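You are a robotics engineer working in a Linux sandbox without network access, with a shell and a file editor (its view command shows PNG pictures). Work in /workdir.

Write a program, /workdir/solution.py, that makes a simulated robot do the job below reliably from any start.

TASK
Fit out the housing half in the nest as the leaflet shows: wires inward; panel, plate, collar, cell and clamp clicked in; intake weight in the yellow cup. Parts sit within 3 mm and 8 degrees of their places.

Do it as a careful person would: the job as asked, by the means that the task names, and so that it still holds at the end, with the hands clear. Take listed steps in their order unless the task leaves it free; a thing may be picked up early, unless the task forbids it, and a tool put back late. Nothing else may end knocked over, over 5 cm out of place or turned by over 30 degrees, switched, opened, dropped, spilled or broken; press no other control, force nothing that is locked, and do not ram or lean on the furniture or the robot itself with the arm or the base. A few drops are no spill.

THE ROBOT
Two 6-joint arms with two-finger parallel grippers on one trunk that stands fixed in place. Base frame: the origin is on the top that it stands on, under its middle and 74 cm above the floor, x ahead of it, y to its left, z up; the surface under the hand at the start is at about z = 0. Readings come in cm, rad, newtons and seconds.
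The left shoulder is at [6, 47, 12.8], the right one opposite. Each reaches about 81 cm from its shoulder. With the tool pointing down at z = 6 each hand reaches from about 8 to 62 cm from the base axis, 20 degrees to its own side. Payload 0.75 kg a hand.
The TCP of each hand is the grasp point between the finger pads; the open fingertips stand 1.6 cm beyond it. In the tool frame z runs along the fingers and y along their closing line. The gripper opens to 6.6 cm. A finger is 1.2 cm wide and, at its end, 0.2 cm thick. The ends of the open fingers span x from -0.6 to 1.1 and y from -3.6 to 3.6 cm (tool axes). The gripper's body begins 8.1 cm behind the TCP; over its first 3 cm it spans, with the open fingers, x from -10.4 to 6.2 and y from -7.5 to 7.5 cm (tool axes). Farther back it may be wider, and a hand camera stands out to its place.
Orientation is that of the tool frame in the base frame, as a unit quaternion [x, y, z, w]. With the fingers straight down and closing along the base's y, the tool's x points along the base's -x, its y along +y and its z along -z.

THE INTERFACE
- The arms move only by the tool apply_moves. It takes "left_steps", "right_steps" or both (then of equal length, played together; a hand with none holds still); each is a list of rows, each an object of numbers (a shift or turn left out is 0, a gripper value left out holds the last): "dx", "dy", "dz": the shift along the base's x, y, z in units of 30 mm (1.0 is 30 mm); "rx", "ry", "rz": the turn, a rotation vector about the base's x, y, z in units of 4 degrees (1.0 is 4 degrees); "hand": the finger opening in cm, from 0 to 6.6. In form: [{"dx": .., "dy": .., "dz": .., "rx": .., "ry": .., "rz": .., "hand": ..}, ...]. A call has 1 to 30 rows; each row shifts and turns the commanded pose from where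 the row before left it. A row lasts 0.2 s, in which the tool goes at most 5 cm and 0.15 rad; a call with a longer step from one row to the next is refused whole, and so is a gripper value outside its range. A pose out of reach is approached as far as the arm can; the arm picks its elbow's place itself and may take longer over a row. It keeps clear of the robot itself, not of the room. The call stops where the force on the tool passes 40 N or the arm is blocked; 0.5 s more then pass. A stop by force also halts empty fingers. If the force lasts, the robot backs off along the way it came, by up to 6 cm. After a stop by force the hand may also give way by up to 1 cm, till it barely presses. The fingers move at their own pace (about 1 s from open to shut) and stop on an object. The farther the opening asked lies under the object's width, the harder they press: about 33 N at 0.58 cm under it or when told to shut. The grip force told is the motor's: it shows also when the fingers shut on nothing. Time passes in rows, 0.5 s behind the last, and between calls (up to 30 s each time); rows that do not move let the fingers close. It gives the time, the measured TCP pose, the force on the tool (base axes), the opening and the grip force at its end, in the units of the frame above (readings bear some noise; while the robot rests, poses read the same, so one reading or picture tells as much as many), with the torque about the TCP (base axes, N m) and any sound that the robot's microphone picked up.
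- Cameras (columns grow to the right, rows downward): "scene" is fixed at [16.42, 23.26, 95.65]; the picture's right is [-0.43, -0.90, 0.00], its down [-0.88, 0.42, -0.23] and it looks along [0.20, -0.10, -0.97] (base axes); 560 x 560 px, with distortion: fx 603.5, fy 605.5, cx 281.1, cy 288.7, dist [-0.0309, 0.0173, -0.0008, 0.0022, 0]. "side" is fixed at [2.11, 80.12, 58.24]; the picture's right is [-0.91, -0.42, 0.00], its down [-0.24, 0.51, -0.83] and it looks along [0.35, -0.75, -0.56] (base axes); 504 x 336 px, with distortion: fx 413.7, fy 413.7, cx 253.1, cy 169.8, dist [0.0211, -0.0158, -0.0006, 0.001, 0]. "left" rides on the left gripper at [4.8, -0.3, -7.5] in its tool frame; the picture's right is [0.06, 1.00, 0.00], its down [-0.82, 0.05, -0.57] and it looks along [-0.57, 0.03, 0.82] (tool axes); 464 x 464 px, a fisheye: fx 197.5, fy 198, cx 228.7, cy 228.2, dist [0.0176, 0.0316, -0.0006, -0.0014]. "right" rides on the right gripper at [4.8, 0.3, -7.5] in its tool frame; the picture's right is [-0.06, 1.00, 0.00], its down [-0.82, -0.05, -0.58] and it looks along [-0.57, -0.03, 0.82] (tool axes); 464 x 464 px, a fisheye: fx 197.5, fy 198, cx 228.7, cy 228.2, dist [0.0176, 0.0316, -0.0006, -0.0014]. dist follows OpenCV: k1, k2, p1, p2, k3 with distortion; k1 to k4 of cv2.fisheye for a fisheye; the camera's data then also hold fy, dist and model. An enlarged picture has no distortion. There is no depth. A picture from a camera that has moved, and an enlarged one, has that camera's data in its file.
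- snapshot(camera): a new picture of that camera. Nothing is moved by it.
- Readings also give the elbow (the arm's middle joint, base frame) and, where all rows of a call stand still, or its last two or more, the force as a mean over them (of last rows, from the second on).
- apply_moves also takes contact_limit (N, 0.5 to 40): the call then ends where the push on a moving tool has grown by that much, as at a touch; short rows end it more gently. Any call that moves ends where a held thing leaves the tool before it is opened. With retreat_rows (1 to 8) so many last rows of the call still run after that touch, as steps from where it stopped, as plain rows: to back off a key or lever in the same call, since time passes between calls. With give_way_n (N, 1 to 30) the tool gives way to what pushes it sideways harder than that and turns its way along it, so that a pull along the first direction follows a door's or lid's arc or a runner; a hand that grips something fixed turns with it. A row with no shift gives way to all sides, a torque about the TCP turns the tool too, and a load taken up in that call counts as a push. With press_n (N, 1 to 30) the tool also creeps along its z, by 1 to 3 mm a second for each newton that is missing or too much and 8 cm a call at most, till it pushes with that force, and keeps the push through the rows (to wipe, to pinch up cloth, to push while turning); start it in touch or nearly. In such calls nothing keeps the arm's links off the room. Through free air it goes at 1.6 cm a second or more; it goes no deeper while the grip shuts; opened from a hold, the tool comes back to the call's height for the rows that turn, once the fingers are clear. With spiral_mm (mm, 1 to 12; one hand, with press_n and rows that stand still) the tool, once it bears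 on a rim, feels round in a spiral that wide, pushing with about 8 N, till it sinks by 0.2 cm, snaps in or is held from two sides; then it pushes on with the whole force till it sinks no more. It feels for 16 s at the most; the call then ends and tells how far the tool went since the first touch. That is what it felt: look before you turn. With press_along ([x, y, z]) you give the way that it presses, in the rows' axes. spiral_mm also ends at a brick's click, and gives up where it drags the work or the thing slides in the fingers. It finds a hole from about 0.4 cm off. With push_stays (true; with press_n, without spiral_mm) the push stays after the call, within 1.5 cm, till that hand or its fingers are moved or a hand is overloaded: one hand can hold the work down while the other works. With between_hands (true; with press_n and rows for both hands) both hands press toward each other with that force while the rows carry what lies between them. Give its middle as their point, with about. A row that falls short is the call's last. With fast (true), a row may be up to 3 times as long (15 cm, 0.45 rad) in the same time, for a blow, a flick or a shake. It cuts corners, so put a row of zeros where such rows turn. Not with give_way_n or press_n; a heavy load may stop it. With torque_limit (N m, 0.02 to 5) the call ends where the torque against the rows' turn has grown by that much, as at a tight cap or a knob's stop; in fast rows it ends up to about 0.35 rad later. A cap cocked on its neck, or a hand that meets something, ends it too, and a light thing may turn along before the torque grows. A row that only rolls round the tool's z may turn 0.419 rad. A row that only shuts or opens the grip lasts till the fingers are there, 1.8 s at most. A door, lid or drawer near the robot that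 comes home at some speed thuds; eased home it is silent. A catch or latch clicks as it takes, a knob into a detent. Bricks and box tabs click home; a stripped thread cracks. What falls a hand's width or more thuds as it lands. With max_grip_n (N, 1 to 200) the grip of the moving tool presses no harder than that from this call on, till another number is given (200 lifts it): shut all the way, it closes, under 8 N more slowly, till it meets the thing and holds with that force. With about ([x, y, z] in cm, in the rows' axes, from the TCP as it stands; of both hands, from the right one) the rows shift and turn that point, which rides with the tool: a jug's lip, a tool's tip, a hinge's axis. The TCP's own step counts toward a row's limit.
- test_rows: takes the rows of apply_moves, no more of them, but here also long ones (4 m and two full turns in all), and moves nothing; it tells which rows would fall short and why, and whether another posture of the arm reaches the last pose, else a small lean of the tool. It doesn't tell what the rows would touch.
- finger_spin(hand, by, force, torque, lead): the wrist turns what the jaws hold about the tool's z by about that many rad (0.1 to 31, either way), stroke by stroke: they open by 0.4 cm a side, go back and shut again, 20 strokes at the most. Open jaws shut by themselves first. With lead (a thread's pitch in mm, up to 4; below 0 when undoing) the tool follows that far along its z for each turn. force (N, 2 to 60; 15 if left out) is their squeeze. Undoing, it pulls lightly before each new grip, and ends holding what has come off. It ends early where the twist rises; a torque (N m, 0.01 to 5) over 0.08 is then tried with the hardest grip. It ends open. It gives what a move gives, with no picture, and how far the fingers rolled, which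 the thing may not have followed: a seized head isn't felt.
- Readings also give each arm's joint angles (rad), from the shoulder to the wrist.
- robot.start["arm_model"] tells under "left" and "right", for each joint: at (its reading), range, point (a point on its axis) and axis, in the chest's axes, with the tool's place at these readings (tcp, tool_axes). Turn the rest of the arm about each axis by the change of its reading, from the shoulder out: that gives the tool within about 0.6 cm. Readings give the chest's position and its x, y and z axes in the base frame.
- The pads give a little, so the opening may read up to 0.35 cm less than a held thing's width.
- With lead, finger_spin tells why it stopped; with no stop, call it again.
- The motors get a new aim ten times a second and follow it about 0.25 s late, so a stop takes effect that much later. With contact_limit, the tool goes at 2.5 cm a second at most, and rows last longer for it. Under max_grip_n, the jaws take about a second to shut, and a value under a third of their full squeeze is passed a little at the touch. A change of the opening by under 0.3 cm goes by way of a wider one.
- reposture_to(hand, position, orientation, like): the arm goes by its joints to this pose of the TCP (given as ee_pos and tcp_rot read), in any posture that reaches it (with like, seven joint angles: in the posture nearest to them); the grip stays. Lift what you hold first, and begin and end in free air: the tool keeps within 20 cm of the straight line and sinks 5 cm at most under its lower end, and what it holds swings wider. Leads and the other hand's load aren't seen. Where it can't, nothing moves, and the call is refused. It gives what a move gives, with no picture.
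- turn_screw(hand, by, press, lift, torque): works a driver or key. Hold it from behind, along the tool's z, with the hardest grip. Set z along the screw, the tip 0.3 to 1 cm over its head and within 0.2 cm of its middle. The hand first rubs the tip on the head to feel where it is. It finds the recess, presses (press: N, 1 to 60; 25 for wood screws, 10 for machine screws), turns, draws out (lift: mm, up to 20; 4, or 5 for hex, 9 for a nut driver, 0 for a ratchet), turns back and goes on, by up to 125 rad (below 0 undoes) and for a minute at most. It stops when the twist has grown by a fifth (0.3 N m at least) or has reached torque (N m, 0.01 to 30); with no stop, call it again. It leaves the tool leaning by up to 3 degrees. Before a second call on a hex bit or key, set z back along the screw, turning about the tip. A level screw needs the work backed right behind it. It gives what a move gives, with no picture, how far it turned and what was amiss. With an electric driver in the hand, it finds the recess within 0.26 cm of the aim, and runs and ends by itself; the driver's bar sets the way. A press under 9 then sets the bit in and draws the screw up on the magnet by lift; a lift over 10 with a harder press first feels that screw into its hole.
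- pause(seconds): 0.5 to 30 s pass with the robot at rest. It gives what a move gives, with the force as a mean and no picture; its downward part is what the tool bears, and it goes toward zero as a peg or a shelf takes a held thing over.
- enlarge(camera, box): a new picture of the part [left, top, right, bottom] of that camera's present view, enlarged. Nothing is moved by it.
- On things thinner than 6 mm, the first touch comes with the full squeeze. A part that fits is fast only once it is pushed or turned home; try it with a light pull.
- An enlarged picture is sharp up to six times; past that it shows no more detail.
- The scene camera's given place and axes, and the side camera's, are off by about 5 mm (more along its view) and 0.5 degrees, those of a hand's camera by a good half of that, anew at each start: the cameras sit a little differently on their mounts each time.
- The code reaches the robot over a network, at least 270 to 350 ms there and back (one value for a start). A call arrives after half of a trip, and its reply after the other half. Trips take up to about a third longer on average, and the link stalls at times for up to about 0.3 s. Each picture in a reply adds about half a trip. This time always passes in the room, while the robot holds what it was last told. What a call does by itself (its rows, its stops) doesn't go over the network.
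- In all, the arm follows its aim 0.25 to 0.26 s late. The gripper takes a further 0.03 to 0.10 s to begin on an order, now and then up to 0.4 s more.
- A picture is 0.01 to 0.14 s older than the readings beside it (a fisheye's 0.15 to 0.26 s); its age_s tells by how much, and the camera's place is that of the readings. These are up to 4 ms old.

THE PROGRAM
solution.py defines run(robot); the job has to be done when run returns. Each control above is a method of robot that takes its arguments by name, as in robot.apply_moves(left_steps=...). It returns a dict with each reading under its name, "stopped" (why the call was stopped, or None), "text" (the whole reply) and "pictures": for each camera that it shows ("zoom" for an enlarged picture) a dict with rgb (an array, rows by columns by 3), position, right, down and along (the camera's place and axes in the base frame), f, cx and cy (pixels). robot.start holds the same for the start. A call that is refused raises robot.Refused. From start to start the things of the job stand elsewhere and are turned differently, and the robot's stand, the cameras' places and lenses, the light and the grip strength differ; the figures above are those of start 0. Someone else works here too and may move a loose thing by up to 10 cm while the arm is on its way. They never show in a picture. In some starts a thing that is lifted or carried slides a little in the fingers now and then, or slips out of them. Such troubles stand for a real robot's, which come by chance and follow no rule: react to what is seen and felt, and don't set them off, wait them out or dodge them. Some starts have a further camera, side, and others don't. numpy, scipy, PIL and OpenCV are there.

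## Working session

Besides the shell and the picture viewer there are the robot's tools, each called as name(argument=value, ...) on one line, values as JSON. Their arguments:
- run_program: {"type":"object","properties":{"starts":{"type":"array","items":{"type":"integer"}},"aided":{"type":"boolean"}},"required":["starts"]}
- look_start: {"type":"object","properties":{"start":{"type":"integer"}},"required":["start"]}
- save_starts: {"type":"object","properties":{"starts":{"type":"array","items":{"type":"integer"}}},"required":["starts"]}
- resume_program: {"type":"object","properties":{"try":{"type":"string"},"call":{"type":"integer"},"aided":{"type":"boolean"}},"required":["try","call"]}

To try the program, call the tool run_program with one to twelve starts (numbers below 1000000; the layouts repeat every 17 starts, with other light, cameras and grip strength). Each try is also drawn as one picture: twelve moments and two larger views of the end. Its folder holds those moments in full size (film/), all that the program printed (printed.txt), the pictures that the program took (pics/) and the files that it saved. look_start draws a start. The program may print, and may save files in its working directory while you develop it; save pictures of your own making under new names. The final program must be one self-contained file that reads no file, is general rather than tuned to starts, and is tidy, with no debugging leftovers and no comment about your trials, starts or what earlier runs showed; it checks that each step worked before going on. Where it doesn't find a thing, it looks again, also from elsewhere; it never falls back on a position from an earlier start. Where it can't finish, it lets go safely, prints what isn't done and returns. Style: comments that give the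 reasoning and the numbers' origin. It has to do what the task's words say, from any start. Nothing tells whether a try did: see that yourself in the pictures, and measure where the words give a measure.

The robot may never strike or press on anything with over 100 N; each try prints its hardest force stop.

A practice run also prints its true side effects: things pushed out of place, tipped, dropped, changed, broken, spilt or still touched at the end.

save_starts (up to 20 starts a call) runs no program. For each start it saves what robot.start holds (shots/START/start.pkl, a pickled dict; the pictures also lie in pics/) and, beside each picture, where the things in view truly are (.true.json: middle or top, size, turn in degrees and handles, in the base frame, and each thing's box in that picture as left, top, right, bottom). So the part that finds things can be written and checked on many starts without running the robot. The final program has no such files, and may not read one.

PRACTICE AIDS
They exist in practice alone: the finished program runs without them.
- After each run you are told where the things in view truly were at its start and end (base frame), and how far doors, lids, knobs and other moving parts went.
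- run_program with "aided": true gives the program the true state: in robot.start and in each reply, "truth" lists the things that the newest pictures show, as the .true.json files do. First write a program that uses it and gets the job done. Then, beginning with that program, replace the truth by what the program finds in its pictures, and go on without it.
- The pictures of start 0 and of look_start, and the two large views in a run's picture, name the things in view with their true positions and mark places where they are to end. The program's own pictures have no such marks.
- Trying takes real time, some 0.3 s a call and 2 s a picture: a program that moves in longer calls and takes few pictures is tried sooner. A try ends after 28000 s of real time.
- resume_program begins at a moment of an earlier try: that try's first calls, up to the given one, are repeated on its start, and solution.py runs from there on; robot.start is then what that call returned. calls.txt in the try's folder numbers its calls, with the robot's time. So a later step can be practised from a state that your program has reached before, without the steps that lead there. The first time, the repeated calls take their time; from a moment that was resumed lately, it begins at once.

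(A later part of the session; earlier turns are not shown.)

```bash
cd /workdir && cat src/f_hands.py && cat tmp/main.py && cat tmp/ed.py
```

```text
# ---------------------------------------------------------------- handling
# A hold is the tool's pose in a thing's frame, the thing's width between the pads, how much less firm it is than
# the best, and how far (cm) the thing may be carried with it.
Hold = namedtuple('Hold', 'grip width cost far', defaults=[0, np.inf])
# The holds for fitting. They keep the fingertips out of the housing's pockets and off the wires and tubes. The lean
# lets the camera see past the fingers, brings the far cradles within reach and parts the hands on pump and collar.
USUAL = dict(housing=Hold(hand(-7.5, 1.27, -1.1, -2.8), 1.5), cell=Hold(hand(0, -.3, .41, 90), 5.04),
             pump=Hold(hand(0, 2.2, -.35, 90, 25), 2.42), collar=Hold(hand(0, .2, .6, -90, 25), 1.7),
             clamp=Hold(hand(0, .2, .5, -90, 25), 3.6), weight=Hold(hand(0, 2.3, -.3, -90), .6),
             panel=Hold(hand(.4, 0, 1.25, 180, 25), .57), plate=Hold(hand(.4, 0, 1.25, 180, 25), .47))
PALE = 'collar', 'panel', 'plate'  # as white as the housing
SLANT = 53  # degrees; at more, the hand's camera comes as low as the fingertips


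def holds(points, yaw, width, lean, depths, turns=(np.eye(4),), asides=(0,)):
    """Holds round these points, with the fingertips so deep past them and their middle so far aside. They face either
    way, lean by up to `lean` degrees, and come in each of these turns. What is listed first is firmest."""
    return [Hold(turned @ shift(*point) @ turn('ZY', (way, leant)) @ hand(.3 + aside, 0, -depth), width,
                 3 * (depths[0] - depth) + .3 * points.index(point) + abs(aside))
            for point in points for way in (yaw, yaw - 180) for leant in range(-lean, lean + 1, 5) for depth in depths
            for turned in turns for aside in asides]


def oval_holds(name):
    """By the faces, by the ends, or across the middle. To stand up an oval that lies flat, the hand takes it by the ends
    and slants by 45 degrees, so that only a corner of each fingertip gets low enough. Across the middle, a finger
    pinches the wires; that serves only to shift an oval whose end lies against something."""
    faces = holds([(0, 0, 1.25)], 0, USUAL[name].width, 50, (0,))
    ends = holds([(0, 0, 0)], 90, 5.64, 140, (.4, .2, .1), asides=(0, -.4, .4))
    across = holds([(x, 0, 0) for x in (0, -.7, .7, -1.3, 1.3, -1.9, 1.9)], 0, 3.35, 15, (.15, 0),
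                   [turn('x', 90), turn('x', -90)])
    return faces + ends + [hold._replace(cost=hold.cost + 5, far=3.5) for hold in across]


# The holds for picking up a part that has fallen. Their widths are the models' own.
HOLDS = dict(
    cell=holds([(x, 0, 0) for x in (0, -1, 1)], 0, 1.43, 30, (.4, .2)) + holds([(0, 0, 0)], 90, 5.04, 25, (-.1, -.35)),
    pump=holds([(0, y, 0) for y in (2.2, 1.2, .2)], 90, 2.42, 25, (.4, .2),
               [turn('y', roll) for roll in range(-90, 91, 10)]),
    collar=holds([(0, 0, 0)], 90, 1.7, 25, (-.6,)) + holds([(-.2, 0, 0)], 0, 2.55, 90, (.4, .2)),
    clamp=holds([(0, 0, .5)], 90, 3.6, 180, (.3, 0, -.3))
    + holds([(x, 0, .8) for x in (1.2, -1.2)], 0, 1.6, 40, (.4,), [np.eye(4), shift(z=1.6) @ turn('x', 180)]),
    weight=holds([(0, y, 0) for y in (2, 1.2, 2.6, 3.2, 3.8)], 90, .62, 25, (.35,))
    + holds([(0, 0, 0)], 90, 1.5, 15, (.3, .1)),
    **{name: oval_holds(name) for name in OVALS})


class Hands(Bench):
    """Picking up, carrying and setting down."""

    def __init__(self, robot):
        super().__init__(robot)
        self.missed = Counter()  # how often each kind of hold has come up empty

    def relief(self, without):
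        return relief({name: pose for name, pose in self.resting().items() if name != without})

    def approach(self, arm, name, hold, height, opening):
        """Bring the open fingers this high over a hold, and look at the thing from there."""
        over, gap = raised(self.poses[name] @ hold.grip, height), min(hold.width + opening, OPEN)
        if not arm.is_at(over, .6) or abs(arm.gap - gap) > .3:
            arm.move(*filter(arm.reaches, [over @ shift(z=-3)]), over, wobble=1.3, gap=gap)
            self.see(arm, name)

    def pick(self, arm, name, hold, heights=(2.2,), opening=1.4):
        """Look at the thing from each of these heights, then take it."""
        def over(height):
            return raised(self.poses[name] @ hold.grip, height)

        self.approach(arm, name, hold, heights[0], opening)
        for height in heights[1:]:
            settle({arm: over(height)}, .25)
            self.see(arm, name)
        if not arm.is_at(over(heights[-1]), .4):
            settle({arm: over(heights[-1])}, .25)
            self.see(arm, name)
        wanted = over(0)
        self.forget(name)
        # The cell's ends stand only 5 mm over its pocket's walls. A fingertip that gets lower wedges between the two.
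        settle({arm: wanted}, .15, 1.3 if hold is USUAL['cell'] else .5)
        arm.fingers(0)
        # The pads centre the thing and square it up; along them it stays where it was.
        offset = untwist(inv(arm.pose @ TIP) @ wanted @ TIP) * [1, 0, 1, 0, 1, 0]
        arm.held, arm.width, arm.goal, arm.snapped = name, hold.width, None, False
        arm.gripped = arm.in_hand = TIP @ twist(offset) @ inv(hold.grip @ TIP)
        if not arm.grips():
            self.missed[name, hold.width, hold.cost] += 1
            raise Trouble(f'the fingers missed the {name}')

    def let_go(self, arm, wider=.8):
        """Open a little, so as not to shove what stands near, and rise from the thing."""
        self.last[arm.held], arm.held = arm.pose @ arm.in_hand, None
        arm.fingers(arm.width + wider)
        self.withdraw(arm)

    def withdraw(self, arm):
        with suppress(OutOfReach):
            arm.move(raised(arm.pose, 4.5), speed=5)

    def place(self, name):
        """Where a thing belongs, as the housing now lies."""
        return PLACES[name] if name in ('housing', 'weight') else self.poses['housing'] @ PLACES[name]

    def over(self, arm, height, x=0, y=0, roll=0):
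        """The tool's pose that has the held thing so high over where it is bound for, so far aside, and so rolled."""
        # The collar's flange has to pass the inner end of its seat, and the right hand skids 1.4 mm that way as it presses.
        goal = shift(.22 * (arm.held == 'collar')) @ self.place(arm.held) if arm.goal is None else arm.goal
        return shift(x, y, height) @ goal @ turn('y', roll) @ inv(arm.in_hand)

    def carry(self, arms, clear, *way):
        """Lift what the arms hold to the height `clear` over where it is bound for, and take it along a way
        of (height, x, y) from there."""
        rises = {arm: self.over(arm, clear)[2, 3] - arm.pose[2, 3] for arm in arms}
        if max(rises.values()) > .2:
            with suppress(OutOfReach):
                move({arm: [shift(z=max(rise, 0)) @ arm.pose] for arm, rise in rises.items()}, speed=5)
        move({arm: [self.over(arm, *point) for point in way] for arm in arms}, speed=6, wobble=1.3)

    def bring(self, arms, heights, within=.1):
        """Lower what the arms hold by stages, with a look before each."""
        for height in heights:
            for arm in arms:
                if not arm.grips():
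                    raise Trouble(f'the {arm.held} has left the fingers')
                if arm.goal is None:
                    # Over the white housing a white part shows too few edges to be measured anew.
                    self.see(arm, arm.held, trusting=arm.held in PALE)
                else:
                    self.look(arm, arm.held)
            settle({arm: self.over(arm, height) for arm in arms}, within if height == heights[-1] else .2)

    def set_down(self, goals, gap=.15):
        """Take what each of these arms holds to a pose, and let it go this high over it."""
        arms = list(goals)
        for arm in arms:
            arm.goal = goals[arm]
        now, goal = arm.pose @ arm.in_hand, arm.goal
        slotted = arm.held in OVALS and bool(goal[2, 2] > .9)
        if distance(now, goal) < 1.5 and apart(now, goal)[1] < 20:
            self.carry(arms, 1.3, [1.3])
            heights = [1.2 if slotted else gap]
        else:
            # 4 cm over the housing's rim, the longest part clears all that is fitted. The weight just clears the rim,
            # for its tube would lift the housing.
            clear = np.clip(now[2, 3] + 2.5, 1.3 if arm.held == 'weight' else 4, 5) - goal[2, 3]
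            self.carry(arms, clear, [clear], [2.4])
            heights = [1.5, 1.2 if slotted else gap]
        # A thing that touches down early is let go where it is.
        with suppress(Blocked):
            self.bring(arms, heights)
            for aside in (0, .2, -.2, .4, -.4) * slotted:
                # The cradle's slot is only 2 mm wider than an oval, and one that meets a rib stays 8 mm high.
                settle({arm: self.over(arm, 1.2, 0, aside)}, .1)
                arm.press(self.over(arm, 0, 0, aside), 1)
                if (arm.pose @ arm.in_hand - goal)[2, 3] < .5:
                    break
        for arm in arms[::-1]:
            self.let_go(arm)

    def lower(self, arm):
        """Set the held thing down on whatever is straight under it."""
        heights, corners = self.relief(arm.held), corners_of(arm.held, arm.pose @ arm.in_hand)
        fall = min(heights_over(heights, corners).min(), room(heights, arm.pose, arm.gap + .8)) - .2
        with suppress(OutOfReach):
            arm.move(shift(z=-max(fall, 0)) @ arm.pose, speed=3)
        self.let_go(arm)

    def plan(self, name, goals, gap):
        """The arm, hold and goal with which a part can be taken as it lies and set down, with the gripper clear
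        of all else at both ends and as upright as may be. Each goal comes with a cost."""
        pose, heights, plans = self.poses[name], self.relief(name), []
        for hold in HOLDS[name]:
            start = pose @ hold.grip
            # Poses and relief are good to 2 mm, so fingers that seem to graze by less may be tried, at a cost.
            if slant(start) < SLANT and (spare := min(room(heights, start, hold.width + way) for way in (0, 1, 1.3))) > -.2:
                hidden = inv(hold.grip)[0, 3] < -1  # the fingers would be between the camera and the part
                demerit = hold.cost + 2 * self.missed[name, hold.width, hold.cost] + hidden
                demerit -= 4 * min(spare, .3) + 30 * min(spare, 0)
                for cost, goal in goals:
                    end = goal @ hold.grip
                    if distance(pose, goal) < hold.far and slant(end) < SLANT \
                            and room(heights, shift(z=gap) @ end, hold.width + .8) > .05:
                        # A hand that slants by 30 degrees is as unwelcome as 2 mm less room or a half turn.
                        cost += (slant(start) ** 2 + slant(end) ** 2) / 1000 + apart(start, end)[1] / 200
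                        plans.append((cost + demerit, hold, goal))
        barred = set()
        for _, hold, goal in sorted(plans, key=lambda plan: plan[0]):
            ends = pose @ hold.grip, goal @ hold.grip
            for arm in self.arms:
                if (arm, id(hold)) not in barred and all(arm.reaches(shift(z=z) @ end) for z in (4.5, 0) for end in ends) \
                        and abs(arm.solve(ends[0])[0][5] - arm.solve(ends[1])[0][5]) < 3:
                    # Only the clamp, having no wires, can get near the robot's body.
                    if name != 'clamp' or arm.clears(ends[0], 7):
                        return arm, hold, goal
                    barred.add((arm, id(hold)))
        self.forget(name)
        raise Trouble(f'no hold is free on the {name}')

    def shift_part(self, name, goals, gap=.15):
        """Take a part as it lies and set it down at one of these goals. How it then lies has to be seen anew."""
        for _ in range(3):
            pose, (arm, hold, goal) = self.poses[name], self.plan(name, goals, gap)
            self.park(self.left if arm is self.right else self.right)
            self.approach(arm, name, hold, 3.5, 1)
            # Seen from so near, it may turn out to need another hold.
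            if apart(pose, self.poses[name])[1] < 10:
                break
        self.pick(arm, name, hold, (3.5, 2), opening=1)
        self.set_down({arm: goal}, gap)
        return arm
def main(robot):
    j,k=load_state(robot,'/workdir/runs/044_start223/state_177.pkl'); j.pinches=0
    j.undone=['wires']; Job.begin=lambda j:None
    print(work(j)); attempt(j,Job.finish)
A,B,C,D,E_,F,G=['/workdir/src/'+x for x in('a_geom.py','b_vision.py','c_models.py','d_arm.py','e_look.py','f_hands.py','g_job.py')]
def sub(f,a,b,n=1):
    s=open(f).read(); assert s.count(a)==n,(f,a,s.count(a)); open(f,'w').write(s.replace(a,b))
def between(f,a,b,new):
    s=open(f).read(); i=s.index(a); j=s.index(b,i) if b else len(s); open(f,'w').write(s[:i]+new+s[j:])
```

```bash
cd /workdir && cat src/e_look.py
```

```text
# ---------------------------------------------------------------- looking
BENCH = (-30, 25, -35, 50)  # the part of the table, round the nest, that is searched for loose things
SEEN = .45  # a thing that is there shows 0.6 of its edges or more; chance lines up 0.4 at the most
# Beside its own shoulder each hand is out of the scene camera's way (base frame).
PARKS = dict(left=hand(16, 64, 28, yaw=-40), right=hand(22, -32, 28))


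def levelled(pose, height):
    return shift(*pose[:2, 3], height) @ turn('z', heading(pose))


def distance(a, b):
    """Between two poses, as seen from above."""
    return np.linalg.norm((a - b)[:2, 3])


def right_way_up(views, name, pose):
    """An oval's outline is alike from both faces. The wired one bears a green or a yellow circuit board, which
    colours a third of its middle, while the other is white or blue-black. One that still stands has not turned over."""
    vote = 0
    for view in views:
        facing = unit(put(inv(pose), view.pose[:3, 3]))[1]
        face = np.array([oval(.2 * np.sign(facing), 1.8 * size, 1.1 * size) for size in np.linspace(.2, 1, 9)])
        rgb = sample(np.float32(view.rgb), view.project(put(pose, face)))
        coloured = np.mean((np.ptp(rgb, axis=2) > .18 * rgb.max(2) + 3) & (rgb.argmax(2) != 2))
        vote += (abs(facing) > .5) * facing * OVALS[name] * np.clip(coloured - .15, -.15, .15)
    return pose @ turn('x', 180) if vote < 0 and pose[2, 2] < .8 else pose


def rolled(view, pose):
    """The pump's pose, turned about its axis to where a close view shows its intake. That is good to some 4 degrees,
    so a turn counts only where it lines up clearly more edges. The outlet's tube can pass for half of them."""
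    rolls = np.arange(-90, 91, 3)
    found = [evidence(view, dict(intake=pose @ turn('y', roll)), pose, np.zeros((1, 6)), .05) for roll in rolls]
    scores = gaussian_filter1d([score[0] / STEP / max(count, 5) for score, count in found], 1.5)
    return pose @ turn('y', rolls[scores.argmax()]) if scores.max() > max(.56, scores[len(rolls) // 2] + .15) else pose


class Bench:
    """What is known of the things, and the ways to find out more."""

    def __init__(self, robot):
        self.robot = robot
        self.left, self.right = self.arms = Arm(robot, 'left'), Arm(robot, 'right')
        self.poses = {}      # where each resting thing was last seen
        self.level = set()   # those of them whose height and tilt are given by what they lie on
        self.inside = set()  # the parts that are seated in the housing
        self.last = {}       # where things were before they went out of sight

    def expect(self, name, pose):
        """Take a thing to lie level at this pose, till a look says better."""
        self.poses[name] = pose
        self.level.add(name)

    def forget(self, name):
        self.level.discard(name)
        if name in self.poses:
            self.last[name] = self.poses.pop(name)

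    def resting(self):
        """The poses of all that rests, with the parts that are seated in the housing."""
        inside = self.inside if 'housing' in self.poses else ()
        return {**self.poses, **{name: self.poses['housing'] @ PLACES[name] for name in inside}}

    def park(self, arm):
        if apart(arm.read, PARKS[arm.side])[0] > 5:
            if arm.pose[2, 3] < 9:
                # Back along the fingers first, away from the work, as far as the arm reaches.
                with suppress(OutOfReach):
                    arm.move(shift(z=max(5 - arm.pose[2, 3], 0)) @ arm.pose @ shift(z=-4), speed=6)
            try:
                arm.move(arm.base @ PARKS[arm.side], speed=15)
            except OutOfReach:
                # The other arm is in the way, so go straight away from it first.
                arm.move(shift(y=10 if arm is self.left else -10) @ arm.pose, arm.base @ PARKS[arm.side])

    def scene(self, point=None, radius=0):
        """The scene camera's view; with a point, the part round it, enlarged."""
        if point is None:
            self.wide = view = take(self.robot, 'scene')
        else:
            view = take(self.robot, 'scene', box_round(self.wide, point, radius))
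        view.pose = self.scene_pose
        return view

    def find_nest(self):
        """Find the brown board anywhere in reach. Its outline is alike from both ends; the stops tell which is which."""
        view = take(self.robot, 'scene')
        spot = spots(view, *SHAPES['nest'], 1, (5, 60, -45, 60), .5, range(0, 180, 5), 1)[0] @ shift(z=-BOARD)
        ways = spot, spot @ shift(*2 * np.mean(BOARD_RIM, 0)) @ turn('z', 180)
        seen, share = fit_best([view], 'nest', ways, spread_of([1, 1, .7], [.5, .5, 3]), (1.2, .6, .3, .2))
        if share < .6:
            raise Trouble('the nest is not in sight')
        # What tilts the nest or lifts it off the table is the camera's own error.
        self.scene_pose = inv(seen) @ view.told
        ray = unit(seen[:3, 3] - view.told[:3, 3])
        place = seen[:3, 3] + ray * (-TABLE - seen[2, 3]) / ray[2]
        self.left.base = self.right.base = inv(shift(*place) @ turn('z', heading(seen)))
        for name, pose in dict(CRADLES, nest=np.eye(4)).items():
            self.expect(name, pose)

    def find(self, name):
        """A clear sight ends the search; else the best of the fair ones will do."""
        for arm in self.arms:
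            self.park(arm)
        wide = self.scene()
        if name == 'housing':
            return self.find_housing(wide)
        best = .55
        for pose, share, level in chain(self.clamps_on_table(wide) if name == 'clamp' else (), self.fallen(name)):
            if share > best:
                best, self.poses[name] = share, pose
                self.level = self.level | {name} if level else self.level - {name}
            if best > (.6 if level else .7):
                return
        if name not in self.poses:
            raise Trouble(f'the {name} is not in sight')

    def find_housing(self, view):
        """It lies on the table, 1 cm lower than in the nest. After a fall it may be tipped by the board or a stop
        under it, and that takes slanting views to measure."""
        guesses = [spot @ shift(z=.5) for spot in spots(view, *SHAPES['housing'], -1.5, BENCH, .4, range(0, 360, 5), 2)]
        pose, share = fit_best([view], 'housing', guesses, spread_of([1, 1, .4], [2, 2, 3]), (.6, .3, .2))
        if share < SEEN or 'housing' in self.last:
            middle = shift(-4, 1.5)
            spot = levelled(pose @ middle if share > SEEN else guesses[0] @ middle, 0)
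            views = self.views_of(spot[:3, 3], 13)
            pose, share = self.pose_in(views, 'housing', [spot @ way @ inv(middle) for way in ATTITUDES['housing']])
        if share < SEEN:
            raise Trouble('the housing is not in sight')
        self.poses['housing'] = pose

    def clamps_on_table(self, wide):
        """Poses of the clamp on the table, each with its share. Black on dark green is faint from afar,
        so the likeliest spots are each enlarged."""
        def on_table(pose):
            return heights_over(heights, put(levelled(pose, TABLE), box(-1, 1, -1, 1, 0, 0))).min() > -.1

        ways = [turn('z', yaw) @ way for way in CLAMP_RESTS for yaw in range(-90, 90, 10)]
        heights = relief(self.resting())
        likeliest = list(filter(on_table, spots(wide, *SHAPES['clamp'], TABLE + 2, BENCH, .2, range(-90, 90, 10), 24)))
        for spot in [self.last[name] for name in self.last if name == 'clamp'] + likeliest[:8]:
            spot = shift(*spot[:2, 3], TABLE)
            view = self.scene(spot[:3, 3] + UP, 7)
            guesses = hunt([view], 'clamp', [spot @ way for way in ways], lattice([4, 4, 0, 0, 0, 0], [.15] * 6), .15)
            # The shifts were across the line of sight; slide each guess along that line, back onto the table.
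            sight = view.pose[:3, 3] - spot[:3, 3]
            guesses = [shift(*sight * (TABLE - corners_of('clamp', guess)[:, 2].min()) / sight[2]) @ guess
                       for guess in guesses[:6]]
            pose, share = fit_best([view], 'clamp', guesses, spread_of([.2, .2, .03], [.3, .3, 6]), (.25, .15, .1))
            if on_table(pose) and share > SEEN:
                yield (pose, share, True) if pose[2, 2] > .9 and 'clamp' not in self.last else self.clamp_at_rest(pose)

    def clamp_at_rest(self, pose):
        """From above, the clamp looks much the same on its feet and on its back; slanting views tell. This far from
        the nest the hand knows its place less well, so each view is fitted alone."""
        views, shifts = self.views_of(pose[:3, 3]), lattice([1.5, 1.5, 0, 0, 0, 0], [.15] * 6)
        for arm in self.arms:
            self.park(arm)
        ways = [levelled(pose, TABLE) @ way for way in CLAMP_RESTS]
        fits = [[fit_best([view], 'clamp', hunt([view], 'clamp', [way], shifts, .15), spread_of(.3, 3), (.25, .15, .1))
                 for view in views] for way in ways]
        shares = [np.mean([share for _, share in found]) for found in fits]
        best = np.argmax(shares)
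        return levelled(fits[best][0][0], TABLE) @ CLAMP_RESTS[best], shares[best], True

    def fallen(self, name):
        """Poses of a part that has fallen, each with its share. It lies within some 8 cm of where it was, at any height
        and tilt. The scene camera shows roughly where; with two slanting views from the hand, the whole pose shows."""
        if name not in self.last:
            return
        # Its fall, or its wires, may have tipped the housing.
        self.level.discard('housing')
        spot, heights = levelled(self.last[name], -1), relief(self.resting())
        others = {other: pose for other, pose in self.resting().items() if other not in ('nest', 'housing')}
        above = self.scene(spot[:3, 3], 11.5)
        above.hiders = [(MODELS[other], pose) for other, pose in others.items()]
        guesses = [spot @ way for way in ATTITUDES[name][::2]]
        likely = hunt([above], name, guesses, lattice([8, 8, 0, 0, 0, 0], [.25] * 6), .25)
        taken = list(others.values())
        for _ in range(3):
            # The leaflet, past the tray's far edge, is full of pictures of the parts.
            likely = [pose for pose in likely if pose[0, 3] < 18 and all(distance(pose, other) > 1.2 for other in taken)]
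            if not likely:
                return
            taken.append(likely[0])
            middle = likely[0][:3, 3]
            views = self.views_of(middle)
            pose, share = self.pose_in(views, name, [shift(*middle - spot[:3, 3]) @ spot @ way for way in ATTITUDES[name]])
            # The housing's white edges can pass for a part that is sunk in it.
            if np.mean(heights_over(heights, corners_of(name, pose)) < -.5) < .2:
                yield right_way_up(views, name, pose) if name in OVALS else pose, share, False

    def views_of(self, point, radius=5.5):
        """Enlarged views of what is so near a point: from above, and from two sides that a hand has room for."""
        for arm in self.arms:
            self.park(arm)
        views, heights = [self.scene(point, radius)], relief(self.resting())
        # So far up and back, the fingers are out of the way and the camera looks down at about 45 degrees.
        stands = [hand(*point[:2], 2 + .55 * radius, yaw, lean) @ shift(x=1.5 + .45 * radius)
                  for lean in (-8, 10, 30) for yaw in (-90, 0, -160, 60, -45)]
        for arm in self.arms:
            for stand in stands:
                if len(views) < 3 and arm.reaches(stand) and room(heights, stand, OPEN) > 1 and arm.clears(stand):
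                    with suppress(OutOfReach):
                        arm.move(stand, gap=OPEN, speed=12)
                        self.look(arm)
                        views.append(arm.picture(box_round(self.near, point, radius)))
            if len(views) > 1:
                break
        return views

    def pose_in(self, views, name, guesses):
        """A thing's whole pose and its share, from guesses that are least sure along the scene camera's sight."""
        guesses = hunt(views, name, guesses, lattice([.8, .8, 2.1, 0, 0, 0], [.2, .2, .3, 1, 1, 1]), .2)
        for view in views:
            view.hiders = view.hiders + [(MODELS[other], pose) for other, pose in self.resting().items()]
        return fit_best(views, name, guesses[:10], spread_of(.3, 8), (.4, .25, .15, .1))

    def look(self, arm, focus=None, trusting=False):
        """Take pictures from the hand, and learn from them where the hand and the housing are. The thing in
        `focus` is enlarged and measured too. Returns the share of each thing's edges that agree."""
        doubt, self.near = arm.doubt.copy(), arm.picture()
        shares = self.locate(arm, [self.near], 'housing' if arm.held == 'housing' else None)
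        if focus and focus != 'housing':
            pose = arm.pose @ arm.in_hand if focus == arm.held else self.poses[focus]
            close = arm.picture(box_round(self.near, pose[:3, 3], 4))
            arm.doubt = doubt
            shares = self.locate(arm, [self.near, close], focus, trusting)
            if focus == 'pump' != arm.held:
                self.poses[focus] = rolled(close, self.poses[focus])
        return shares

    def see(self, arm, name, trusting=False):
        """Measure a thing. When `trusting`, a held thing is taken to sit in the fingers as it did."""
        if self.look(arm, name, trusting)[name] < SEEN and not trusting:
            self.forget(name)
            raise Trouble(f'the {name} is not where it should be')

    def freedom(self, arm, name, pose, trusting):
        """How a thing may have moved since it was last seen, and the moves to try if it has gone farther."""
        if name == arm.held:
            # Between flat pads a thing can only slide along them and turn about their closing line.
            # Such a turn does not show where that line is the axis of a round part, or of an oval, seen edge-on.
            blind = name in AXES and abs(arm.gripped[1, AXES[name]]) > .9
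            tilt = 0 if blind else 3 if name == 'housing' else 1
            spread = spread_of([.15, .04, .08], [1, tilt + .01, 1.5]) * (.05 if trusting else 4 if name == 'housing' else 1)
            farther = lattice([.9, 0, .9, 0, .42 * bool(tilt), 0], [.15, 1, .3, 1, .07, 1])
            return Freedom([name], arm.pose @ TIP, spread), farther
        # The housing is light and has play in the nest, so it may always have slid a little.
        cm, degrees, names = (.15, 1, [name, *self.inside]) if name == 'housing' else (.25, 4, [name])
        tipped = spread_of(.3, 2) if name == 'housing' else spread_of(.15, 3)
        spread = spread_of([cm, cm, .03], [.3, .3, degrees]) if name in self.level else tipped
        farther = lattice([1.5, 1.5, 0, 0, 0, .07 * degrees], [.15, .15, 1, 1, 1, .018 * degrees])
        return Freedom(names, shift(*pose[:3, 3]), spread), farther

    def locate(self, arm, views, focus, trusting=False):
        """Fit the hand's error, the housing and the thing in `focus` to these views together, and keep the result."""
        tool, resting = arm.pose, self.resting()
        carried = {other.held: other.pose @ other.gripped for other in self.arms if other.held}
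        poses = {**resting, **{name: pose for name, pose in carried.items() if name == focus}}
        hiders = self.left.hiders() + self.right.hiders()
        hiders += [(MODELS[name], pose) for name, pose in carried.items() if name != focus]
        for view in views:
            view.pose, view.hiders = tool @ arm.mount, hiders
        loose = {name: self.freedom(arm, name, poses[name], trusting) for name in ('housing', focus) if name in poses}
        effect = arm.effect(arm.angles)
        prior = effect @ arm.doubt @ effect.T
        # An error of the hand shows as a move of all that rests, the other way.
        pivot = frame(arm.base[:3, :3], tool[:3, 3])
        freedoms = [freedom for freedom, _ in loose.values()] + [Freedom(list(resting), pivot, prior)]
        moves = np.zeros((len(freedoms), 6))
        if len(views) > 1:
            match = fit(views, poses, freedoms, (.4, .25, .12, .07))
        else:
            # Any such error looks much like a turn of the camera, so only turns are tried: by all edges,
            # then by each thing's alone, in case another has moved.
            span, eye = np.clip(3 * np.sqrt(np.trace(prior[3:, 3:]) / 3) + .02, .05, .16), views[0].pose
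            turns = lattice([0, 0, 0, span, span, .6 * span], [1, 1, 1, .016, .016, .03])
            matches = []
            for guides in (resting, *({name: pose} for name, pose in self.poses.items())):
                moves[-1] = untwist(inv(pivot) @ eye @ twist(search(views[0], guides, eye, turns, .35)) @ inv(eye) @ pivot)
                matches.append(fit(views, poses, freedoms, (.7, .45, .3, .15, .1), moves))
                if matches[-1].shares['nest'] > .65:
                    break
            match = fullest(matches)
        for index, (name, (freedom, farther)) in enumerate(loose.items()):
            # A thing that shows poorly may have gone farther than the fit reaches.
            if match.shares[name] < .6 and name == (focus or 'housing') and not trusting:
                moved = match.poses[name] @ inv(poses[name]) @ freedom.pivot
                far = search(views[-1], {name: match.poses[name]}, moved, farther, .2)
                moves = match.moves.copy()
                moves[index] = untwist(twist(moves[index]) @ twist(far))
                wider = list(freedoms)
                wider[index] = freedom._replace(spread=freedom.spread + np.diag(moves[index] ** 2))
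                other = fit(views, poses, wider, (.3, .2, .12, .07), moves)
                # The housing has so many like edges that some place always lines up a few more of them.
                if other.shares[name] > match.shares[name] + .2 \
                        and other.counts[name] > match.counts[name] + 20 * (name == 'housing'):
                    match = fullest([match, other])
        back = inv(match.poses['nest'])
        arm.learn(back @ tool, match.spreads[-1])
        for name in loose:
            if match.shares[name] < SEEN and not trusting and name == focus:
                continue
            if name == arm.held:
                arm.in_hand = inv(tool) @ match.poses[name]
                # Small differences are the fit's own errors, and must not add up from look to look.
                if name == 'housing' or (np.array(apart(arm.in_hand, arm.gripped)) > [.3, 5]).any():
                    arm.gripped = arm.in_hand
            else:
                step = step_between(self.poses[name], back @ match.poses[name])
                self.poses[name] = stepped(self.poses[name], step * [1, 1, 0, 0, 0, 1] if name in self.level else step)
        for view in views:
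            view.pose = arm.pose @ arm.mount
        return match.shares

    def survey(self):
        """Measure all that rests once more, with the scene camera. Returns each thing's pose and share."""
        for arm in self.arms:
            self.park(arm)
        views = [self.scene(np.array([x, y, 0]), 8.5) for x, y in ((-2, -9), (0, 5), (-9, 5))]
        poses = self.resting()
        # From straight above, heights do not show. What has clicked in can only move with the housing.
        freedoms = [Freedom(names, shift(*poses[names[0]][:3, 3]), spread_of([.15, .15, .01], [.1, .1, 2]))
                    for names in (['housing', *self.inside], ['weight'])]
        freedoms.append(Freedom(list(poses), np.eye(4), spread_of([.05, .05, .01], .05)))
        match = fit(views, poses, freedoms, (.4, .3, .2, .12, .08))
        return {name: (inv(match.poses['nest']) @ match.poses[name], match.shares[name]) for name in poses}

    def stray_wire(self):
        """Points (x, y) along the outermost wire that hangs out toward the tray. Black does not show there, but each
        black wire runs beside a red one. Seen aslant, a loop that stands over the rim seems to be 7 mm past it."""
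        for arm in self.arms:
            self.park(arm)
        view, xs, ys = self.scene(np.array([6, 0, 0]), 11), np.arange(4, 14, .05), np.arange(-8, 8, .25)
        plan = np.stack(np.broadcast_arrays(xs[None], ys[:, None], 0), -1)
        # In this tint a red wire has 45 grey levels or more, and board and tray next to none.
        red = sample(view.channel('red', .7), view.project(plan)) > 30
        return [(xs[row].max(), y) for y, row in zip(ys, red) if row.any()]

    def calibrate(self, arm):
        """The camera sits some 3 mm off its told place. The grey fingers over the brown board show by how much."""
        for gap in (OPEN, 4.5, 3):
            arm.fingers(gap)
            view = arm.picture()
            view.pose = arm.mount
            view = arm.picture(box_round(view, TIP[:3, 3], 4.8))
            view.pose, view.hiders = arm.mount, []
            fingers = finger_poses(np.eye(4), arm.gap)
            start = search(view, fingers, arm.mount, lattice([.8, .8, 1.2, 0, 0, 0], [.1, .1, .3, 1, 1, 1]), .12)
            match = fit([view], fingers, [Freedom(fingers, arm.mount, spread_of(.5, .05))], (.25, .12, .06, .04), [start])
            if min(match.shares.values()) > .6:
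                arm.mount = arm.mount @ inv(twist(match.moves[0]))
                return
        raise Trouble('the fingers are not in sight')
```

```bash
cd /workdir && cat src/c_models.py && cat src/a_geom.py
```

```text
# ---------------------------------------------------------------- the things
# All sizes are in cm, measured in close-up pictures. The nest's frame has its origin on the axis of
# the seated housing's barrel, at the height of its rim; y runs along the barrel toward the panel's
# slot and x away from the handle. Each part's own frame is turned like the nest's once it is seated.
TABLE, BOARD = -3, -2


def box(x0, x1, y0, y1, z0, z1):
    return np.array([[x, y, z] for x in (x0, x1) for y in (y0, y1) for z in (z0, z1)], float)


def rectangle(x0, x1, y0, y1):
    return [(x0, y0), (x1, y0), (x1, y1), (x0, y1)]


def rings(axis, *levels, middle=(0, 0, 0), count=24):
    """Circles round an axis, one for each (place on the axis, radius)."""
    angle = np.arange(count) * 2 * np.pi / count
    circles = [np.column_stack([np.full(count, at), r * np.cos(angle), r * np.sin(angle)]) for at, r in levels]
    return np.roll(np.vstack(circles), axis, 1) + middle


def oval(y, wide, high, angles=np.arange(48) * 7.5):
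    """The barrel's cross-section, a superellipse of power 2.5."""
    c, s = np.cos(np.radians(angles)), np.sin(np.radians(angles))
    r = (np.abs(c) ** 2.5 + np.abs(s) ** 2.5) ** -.4
    return np.column_stack([wide * r * c, np.full(len(r), y), high * r * s])


def rounded(corners, radii):
    """A polygon with its corners rounded."""
    corners, path = np.array(corners, float), []
    for i, (corner, radius) in enumerate(zip(corners, radii)):
        a, b = unit(corners[i - 1] - corner), unit(corners[(i + 1) % len(corners)] - corner)
        half = np.arccos(a @ b) / 2
        centre = corner + unit(a + b) * radius / np.sin(half)
        first, last = (corner + way * radius / np.tan(half) - centre for way in (a, b))
        path += [centre + radius * unit((1 - t) * first + t * last) for t in np.linspace(0, 1, 8 if radius else 1)]
    return path


def wall(path, top=0., thick=.19):
    """Both edges of a thin wall's top."""
    line = np.column_stack([path, np.full(len(path), top)])
    legs = unit(np.diff(line, axis=0))
    aside = np.cross(unit(np.vstack([legs[:1], legs[1:] + legs[:-1], legs[-1:]])), [0, 0, thick / 2])
    return [Line(line + aside, 'white'), Line((line - aside)[::-1], 'white')]


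def cradle_boxes():
    """The cradles on the tray: saddles with a horn at each end for the round parts, slots for the ovals."""
    boxes = [box(9.6, 12.8, y - .15, y + .15, BOARD, -1) for y in (-10.05, -8.95, 8.9, 10)]
    for x0, x1, y, top in ((9.6, 12.8, 3.6, -.3), (9.6, 12.8, -.6, -.3), (5.2, 7.2, 5.5, -.6), (5.2, 7.2, 2, -.6)):
        boxes += [box(*xs, y - .28, y + .28, BOARD, z)
                  for xs, z in (((x0, x1), -1.25), ((x0, x0 + .3), top), ((x1 - .3, x1), top))]
    return boxes + [box(8, 9.2, *ys, BOARD, z)
                    for ys, z in (((-7.4, -4.2), -1.25), ((-7.4, -7.1), -.6), ((-4.5, -4.2), -.6))]


def nest_model():
    # The blue stops are chamfered toward the housing: each has a foot and a narrower top. Two pads bear the handle.
    stops = [((3.2, 4.2, 4, 7), (.3, 0, 0, 0)), ((3.2, 4.2, -8, -5), (.3, 0, 0, 0)),
             ((-1.18, 1.18, 10.1, 11.16), (0, 0, .3, 0)), ((-1.18, 1.18, -11.16, -10.11), (0, 0, 0, -.3)),
             ((-4.18, -3.19, -3.58, -1.24), (0, -.3, 0, 0)), ((-16.08, -15.06, 4, 8), (0, -.3, 0, 0))]
    model = [Body(np.vstack([box(*foot, BOARD, -1.07), box(*np.add(foot, chamfer), -1, -.54)]), 'blue')
             for foot, chamfer in stops]
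    model += [Body(box(*pad, BOARD, -1.48), 'blue') for pad in ((-5.96, -4.61, 6.44, 8.75), (-14.65, -13.71, 2.62, 8.77))]
    # The yellow cup: three walls and a floor, open toward the housing.
    model += [Body(box(*side, BOARD, -1.16), 'yellow', lambda p, _: p[:, 1] < -12.6)
              for side in ((-7.61, -7.24, -15.76, -12.4), (-4.73, -4.36, -15.76, -12.4), (-7.61, -4.36, -15.76, -15.39))]
    model += [Body(box(-7.55, -4.42, -15.7, -12.3, BOARD, -1.7), 'yellow', lambda p, _: p[:, 1] > 0)]
    # The screws of board and tray, the cradles, and the rims.
    model += [Body(rings(2, (BOARD, .36), (-1.72, .36), middle=(x, y, 0), count=12), 'white')
              for x in (-15.2, 3.31, 18.23) for y in (-15.81, 11.2)]
    model += [Body(piece) for piece in cradle_boxes()]
    tray = [Line([[x, y, BOARD] for x in xs], 'black') for xs, y in (((4.5, 19), -16.76), ((19, 4.5), 12.17))]
    return model + tray + [Line([[x, y, BOARD] for x, y in BOARD_RIM + BOARD_RIM[:1]], 'brown')]


def housing_model():
    # The barrel's rim with its four ends, and the handle.
    model = [Line([[3.276, -1.2, 0], [3.276, 7.96, 0]], 'white')]
    for x, y0, y1 in ((3.01, -10, -1.4), (3.01, 8.16, 9.6), (-3.01, -10, -7.3), (-3.01, -4.3, .1)):
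        model += wall([[x, y0], [x, y1]])
    for x in (-2.92, 2.92):
        model += [Line([[x + way, y, 0], [x - way, y, 0]], 'white') for y, way in ((10.28, .17), (-10, -.17))]
    model += wall(HANDLE) + wall(HANDLE_HOLE + HANDLE_HOLE[:1])
    # The pump's box, the collar's seat, and the cell's pocket.
    for side in (-1, 1):
        model += wall([[side * 1.43, -2.17], [side * 1.43, 4.52]], -.29, .12)
        model += wall([[-3.4, -5.72 + side * 1.31], [-1.85, -5.72 + side * 1.31]], 0, .1)
    model += wall([[-12.68, 6.1], [-12.68, 9.1]], -.4, .1) + wall([[-7.1, 5.9], [-7.1, 8.8]], -.4, .1)
    model += wall([[-12.6, 7.14], [-7.2, 7.14]], -.625, .1)
    # The ribs of the plate's and the panel's slots, and the screw holes.
    for y in (-9.929, -9.124, 9.024, 9.9):
        arc = oval(y, 2.8, 1.52, np.arange(202, 340, 7.5))
        model += [Line(arc - [0, .06, 0], 'white'), Line((arc + [0, .06, 0])[::-1], 'white')]
    holes = ((2.396, 8.625), (-2.39, 8.625), (2.242, -.32), (2.288, -8.5), (-2.297, -8.5), (-3.79, 7.177),
             (-3.596, 1.187), (-14.08, 8.273), (-13.782, 2.178))
    model += [Body(rings(2, (-.2, .097), (-.19, .097), middle=(x, y, 0), count=10), 'dark') for x, y in holes]
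    shell = (np.vstack([oval(y, 3.1, 2, np.arange(180, 361, 15)) for y in (-10, 9.9)]),
             box(-15, -3, 5.8, 9.5, -1.6, 0), box(-13, -3, .4, 2.2, -1.2, 0), box(-15, -13.3, 2, 6, -1.4, 0))
    return model + [Body(corners, hollow=True) for corners in shell]


def clamp_model():
    """A U: its back, two legs, and two shoulders that round its inside. While it stands on its feet,
    shadow blurs their edge."""
    sections = [[(-1.8, 1.27), (-1.8, 1.45), (-1.65, 1.6), (1.65, 1.6), (1.8, 1.45), (1.8, 1.27)]]
    leg, shoulder = rectangle(1.55, 1.8, -.9, 1.45), [(1.6, -.1), (.5, 1.35), (1.6, 1.35)]
    sections += [np.multiply(section, [side, 1]) for side in (-1, 1) for section in (leg, shoulder)]
    return [Body([(x, y, z) for x, z in section for y in (-.8, .8)], 'black',
                 lambda p, eye: (p[:, 2] > -.85) | (eye[2] < 0)) for section in sections]


def finger_model(side):
    """A finger of the shut gripper in the tool's frame: its wedge, and the linkage behind it, which only hides."""
    wedge = ((1.6, (.1, 1.1), (.01, .16)), (-3, (-.61, 2.04), (.01, 2.09)))
    linkage = ((-3, (-1, 2.1), (.1, 2.2)), (-3.5, (-1, 2.1), (0, 3.1)), (-8, (-1, 2.2), (0, 3)))
    return [Body([[x, side * y, z] for z, xs, ys in levels for x in xs for y in ys], tint, lambda p, _: p[:, 2] > -.8)
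            for levels, tint in ((wedge, 'grey'), (linkage, None))]


BOARD_RIM = [(4.24, -16.76), (4.24, 12.17), (-16.12, 12.17), (-16.12, -16.76)]
HANDLE = rounded([[-3.2, 8.82], [-14.894, 9.583], [-14.894, 1.06], [-3.2, .322]], [0, .41, 2.72, 0])
HANDLE_HOLE = rounded([[-4.209, 1.799], [-4.209, 5.658], [-13.562, 6.064], [-13.562, 2.203]], [1.23, 1.45, 1.14, 2.08])
# The pump's intake, with the start of the blue tube. Being off the axis, it shows how the pump is rolled.
INTAKE = [Body(np.vstack([rings(1, (y, .3), middle=(x, 0, .38), count=12) for x, y in ((.57, -2.95), (.65, -3.6))]),
               'blue', lambda p, _: abs(p[:, 1] + 3.25) < .25),
          Body(rings(1, (-2.7, .24), (-1.9, .24), middle=(.48, 0, .38), count=12),
               'white', lambda p, _: abs(p[:, 1] + 2.3) < .3)]
MODELS = dict(
    nest=nest_model(),
    housing=housing_model(),
    finger=finger_model(1),
    thumb=finger_model(-1),
    palm=[Body(box(-10.4, 2, -7.5, 7.5, -11, -7.4))],
    cell=[Body(rings(0, (-2.52, .62), (-2.42, .715), (2.42, .715), (2.52, .62)), 'purple')],
    # The motor's steel mirrors what is round it, so only the white head and its black seal have sure edges.
    pump=[Body(rings(1, (-1.83, 1), (-1.6, 1.23), (4.1, 1.23)), 'white', lambda p, _: p[:, 1] < 1),
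          Ring(rings(1, (-1.03, 1.25)), 'dark', -1), Ring(rings(1, (-.86, 1.25)), 'dark', 1),
          Body(rings(1, (-5.3, .45), (-3.5, .55), (-1.9, .26), middle=(-.33, 0, .19), count=8)), *INTAKE],
    intake=INTAKE,
    collar=[Body(rings(0, (-.85, 1.226), (.61, 1.226)), 'white'), Body(rings(0, (.61, 1.358), (.86, 1.358)), 'white')],
    clamp=clamp_model(),
    weight=[Body(rings(1, *[(.77 * np.sin(a), .77 * np.cos(a)) for a in np.linspace(-1.25, 1.25, 9)], count=16), 'white'),
            Body(rings(1, (.5, .36), (1.45, .33), count=12), 'white', lambda p, _: p[:, 1] < 1.4)],
    panel=[Body(np.vstack([oval(y, 2.82, 1.71) for y in (-.285, .285)]), 'white')],
    plate=[Body(np.vstack([oval(y, 2.82, 1.71) for y in (-.233, .233)]), 'white')],
    # Only to keep clear of: the board with the tray, the leaflet that leans behind it, the other kit, and the trunk.
    room=[Body(box(*plan, TABLE, top)) for *plan, top in (
        (-16.12, 19.2, -16.76, 12.17, BOARD), (19.5, 22, -50, 35, 4), (22, 45, -50, 35, 25), (-14, 19, -50, -20, 4.5),
        (-45, -29, -17, -3, 99))])
# The side of each oval, along its y, that has the wires.
OVALS = dict(panel=-1, plate=1)
# Which of their own axes the round and oval parts lie round.
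AXES = dict(cell=0, collar=0, panel=1, plate=1)
# The tray is screwed on beside the nest; its cradles hold the wired parts like this.
CRADLES = dict(cell=shift(6.21, 3.79, -.51) @ turn('z', -90), pump=shift(11.2), collar=shift(8.76, -5.8),
               weight=shift(5.19, -14.125, -1.255), panel=shift(11.24, 9.455, -.03), plate=shift(11.2, -9.49))
# The places that the leaflet shows, in the housing's frame (the weight's is in the nest's).
PLACES = dict(housing=shift(), cell=shift(-9.9, 8.2, -.5), pump=shift(), collar=shift(-2.44, -5.76), clamp=shift(0, 1.3),
              weight=shift(-6, -14.1, -1.27), panel=shift(0, 9.46), plate=shift(0, -9.52))
# Outlines from above, to spot things in a wide picture.
SHAPES = dict(nest=('brown', [(BOARD_RIM, 1)]),
              housing=('white', [(rectangle(-3.1, 3.1, -10, 9.9), 1), (HANDLE, 1), (HANDLE_HOLE, 0)]),
              clamp=('black', [(rectangle(-1.8, 1.8, -.8, .8), 1)]))


def attitudes(z, y, x):
    """All turns about z, then y, then x by the listed degrees."""
    return [turn('ZYX', (a, b, c)) for a in z for b in y for c in x]


# How a part may be turned after a fall of a few centimetres, from level at the heading that it had.
# Wires and tubes keep a part from swinging right round; a round part's roll does not show.
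ATTITUDES = dict(housing=attitudes((-4, 0, 4), range(-15, 16, 5), range(-15, 16, 5)),
                 cell=attitudes(range(-80, 91, 10), range(-30, 31, 10), [0]),
                 pump=attitudes(range(-140, 141, 10), [0], range(-30, 31, 10)),
                 collar=attitudes(range(-90, 91, 15), range(-90, 91, 15), [0]),
                 clamp=attitudes(range(-90, 90, 15), range(-44, 45, 22), np.arange(-180, 180, 22.5)),
                 weight=attitudes(range(-60, 61, 10), [0], range(-30, 31, 15)),
                 panel=attitudes(range(-72, 73, 12), (-20, 0, 20), range(-120, 121, 15)))
ATTITUDES['plate'] = ATTITUDES['panel']
# The clamp on level ground: on its feet, on either side and on its back.
CLAMP_RESTS = [shift(z=height) @ turn('x', tilt) for height, tilt in ((.9, 0), (.8, 90), (.8, -90), (1.6, 180))]


def relief(things):
    """How high these things stand over each 2 mm square of the table, out to 50 cm from the nest's origin."""
    heights, pieces = np.full((500, 500), TABLE, np.float32), []
    for name, pose in dict(things, room=np.eye(4)).items():
        for piece in MODELS[name]:
            corners = put(pose, piece.corners)
            # The housing's floor is at least 1.2 cm under its rim.
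            pieces.append((corners[:, 2].max() - 1.2 * (isinstance(piece, Body) and piece.hollow), corners, piece))
    for top, corners, piece in sorted(pieces, key=lambda entry: entry[0]):
        outline = np.int32(16 * (corners[:, :2] / .2 + 250))
        if isinstance(piece, Body):
            cv2.fillConvexPoly(heights, cv2.convexHull(outline), top, shift=4)
        else:
            cv2.polylines(heights, [outline], False, top, shift=4)
    return heights


def heights_over(heights, points):
    """How high each of these points is over a relief."""
    columns, rows = np.clip(np.round(points[:, :2] / .2).astype(int) + 250, 0, 499).T
    return points[:, 2] - heights[rows, columns]


def corners_of(name, pose):
    """All corners of a thing's model, with the thing at this pose."""
    return put(pose, np.vstack([piece.corners for piece in MODELS[name]]))
"""Fit out the housing half in the nest, in the leaflet's order.

The scene camera finds the nest and the loose things. Before each grip and each fit, a hand's camera lays models of
the things over its picture. That measures the part and the housing, and it corrects the arm's own readings, which
are some degrees off. Each step is checked, by the fingers' opening, the click or a look. After a mishap, the part
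is searched for, put back so that it can be taken afresh, and fitted anew.

Lengths are in cm and angles in degrees, unless a name or a comment says otherwise. A pose is a 4 x 4 matrix, and a
twist is a shift and a rotation vector (rad).
"""
from collections import Counter, namedtuple
from contextlib import suppress
from itertools import chain

import cv2
import numpy as np
from scipy.linalg import block_diag
from scipy.ndimage import gaussian_filter1d
from scipy.spatial import ConvexHull
from scipy.spatial.transform import Rotation


# ---------------------------------------------------------------- poses
def unit(v):
    v = np.asarray(v, float)
    return v / (np.linalg.norm(v, axis=-1, keepdims=True) + 1e-12)


def frame(rotation=np.eye(3), place=(0, 0, 0)):
    pose = np.eye(4)
    pose[:3, :3], pose[:3, 3] = rotation, place
    return pose


def shift(x=0, y=0, z=0):
    return frame(place=(x, y, z))


def turn(axis, degrees):
    return frame(Rotation.from_euler(axis, degrees, degrees=True).as_matrix())


def inv(pose):
    return frame(pose[:3, :3].T, -pose[:3, :3].T @ pose[:3, 3])


def put(pose, points):
    """Points of a pose's own frame, in the outer frame."""
    return np.asarray(points, float) @ pose[:3, :3].T + pose[:3, 3]


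def twist(v):
    return frame(Rotation.from_rotvec(v[3:]).as_matrix(), v[:3])


def untwist(pose):
    return np.r_[pose[:3, 3], Rotation.from_matrix(pose[:3, :3]).as_rotvec()]


def step_between(a, b):
    """Shift and turn (about a's own origin, in the outer axes) that bring pose a to pose b."""
    return np.r_[b[:3, 3] - a[:3, 3], Rotation.from_matrix(b[:3, :3] @ a[:3, :3].T).as_rotvec()]


def stepped(pose, step):
    return frame(Rotation.from_rotvec(step[3:]).as_matrix() @ pose[:3, :3], pose[:3, 3] + step[:3])


def apart(a, b):
    """Distance (cm) and angle (degrees) between two poses."""
    step = step_between(a, b)
    return np.linalg.norm(step[:3]), np.degrees(np.linalg.norm(step[3:]))


def heading(pose):
    """Which way its x points, as seen from above."""
    return np.degrees(np.arctan2(pose[1, 0], pose[0, 0]))


UP, DOWN = np.array([0, 0, 1]), turn('y', 180)
```

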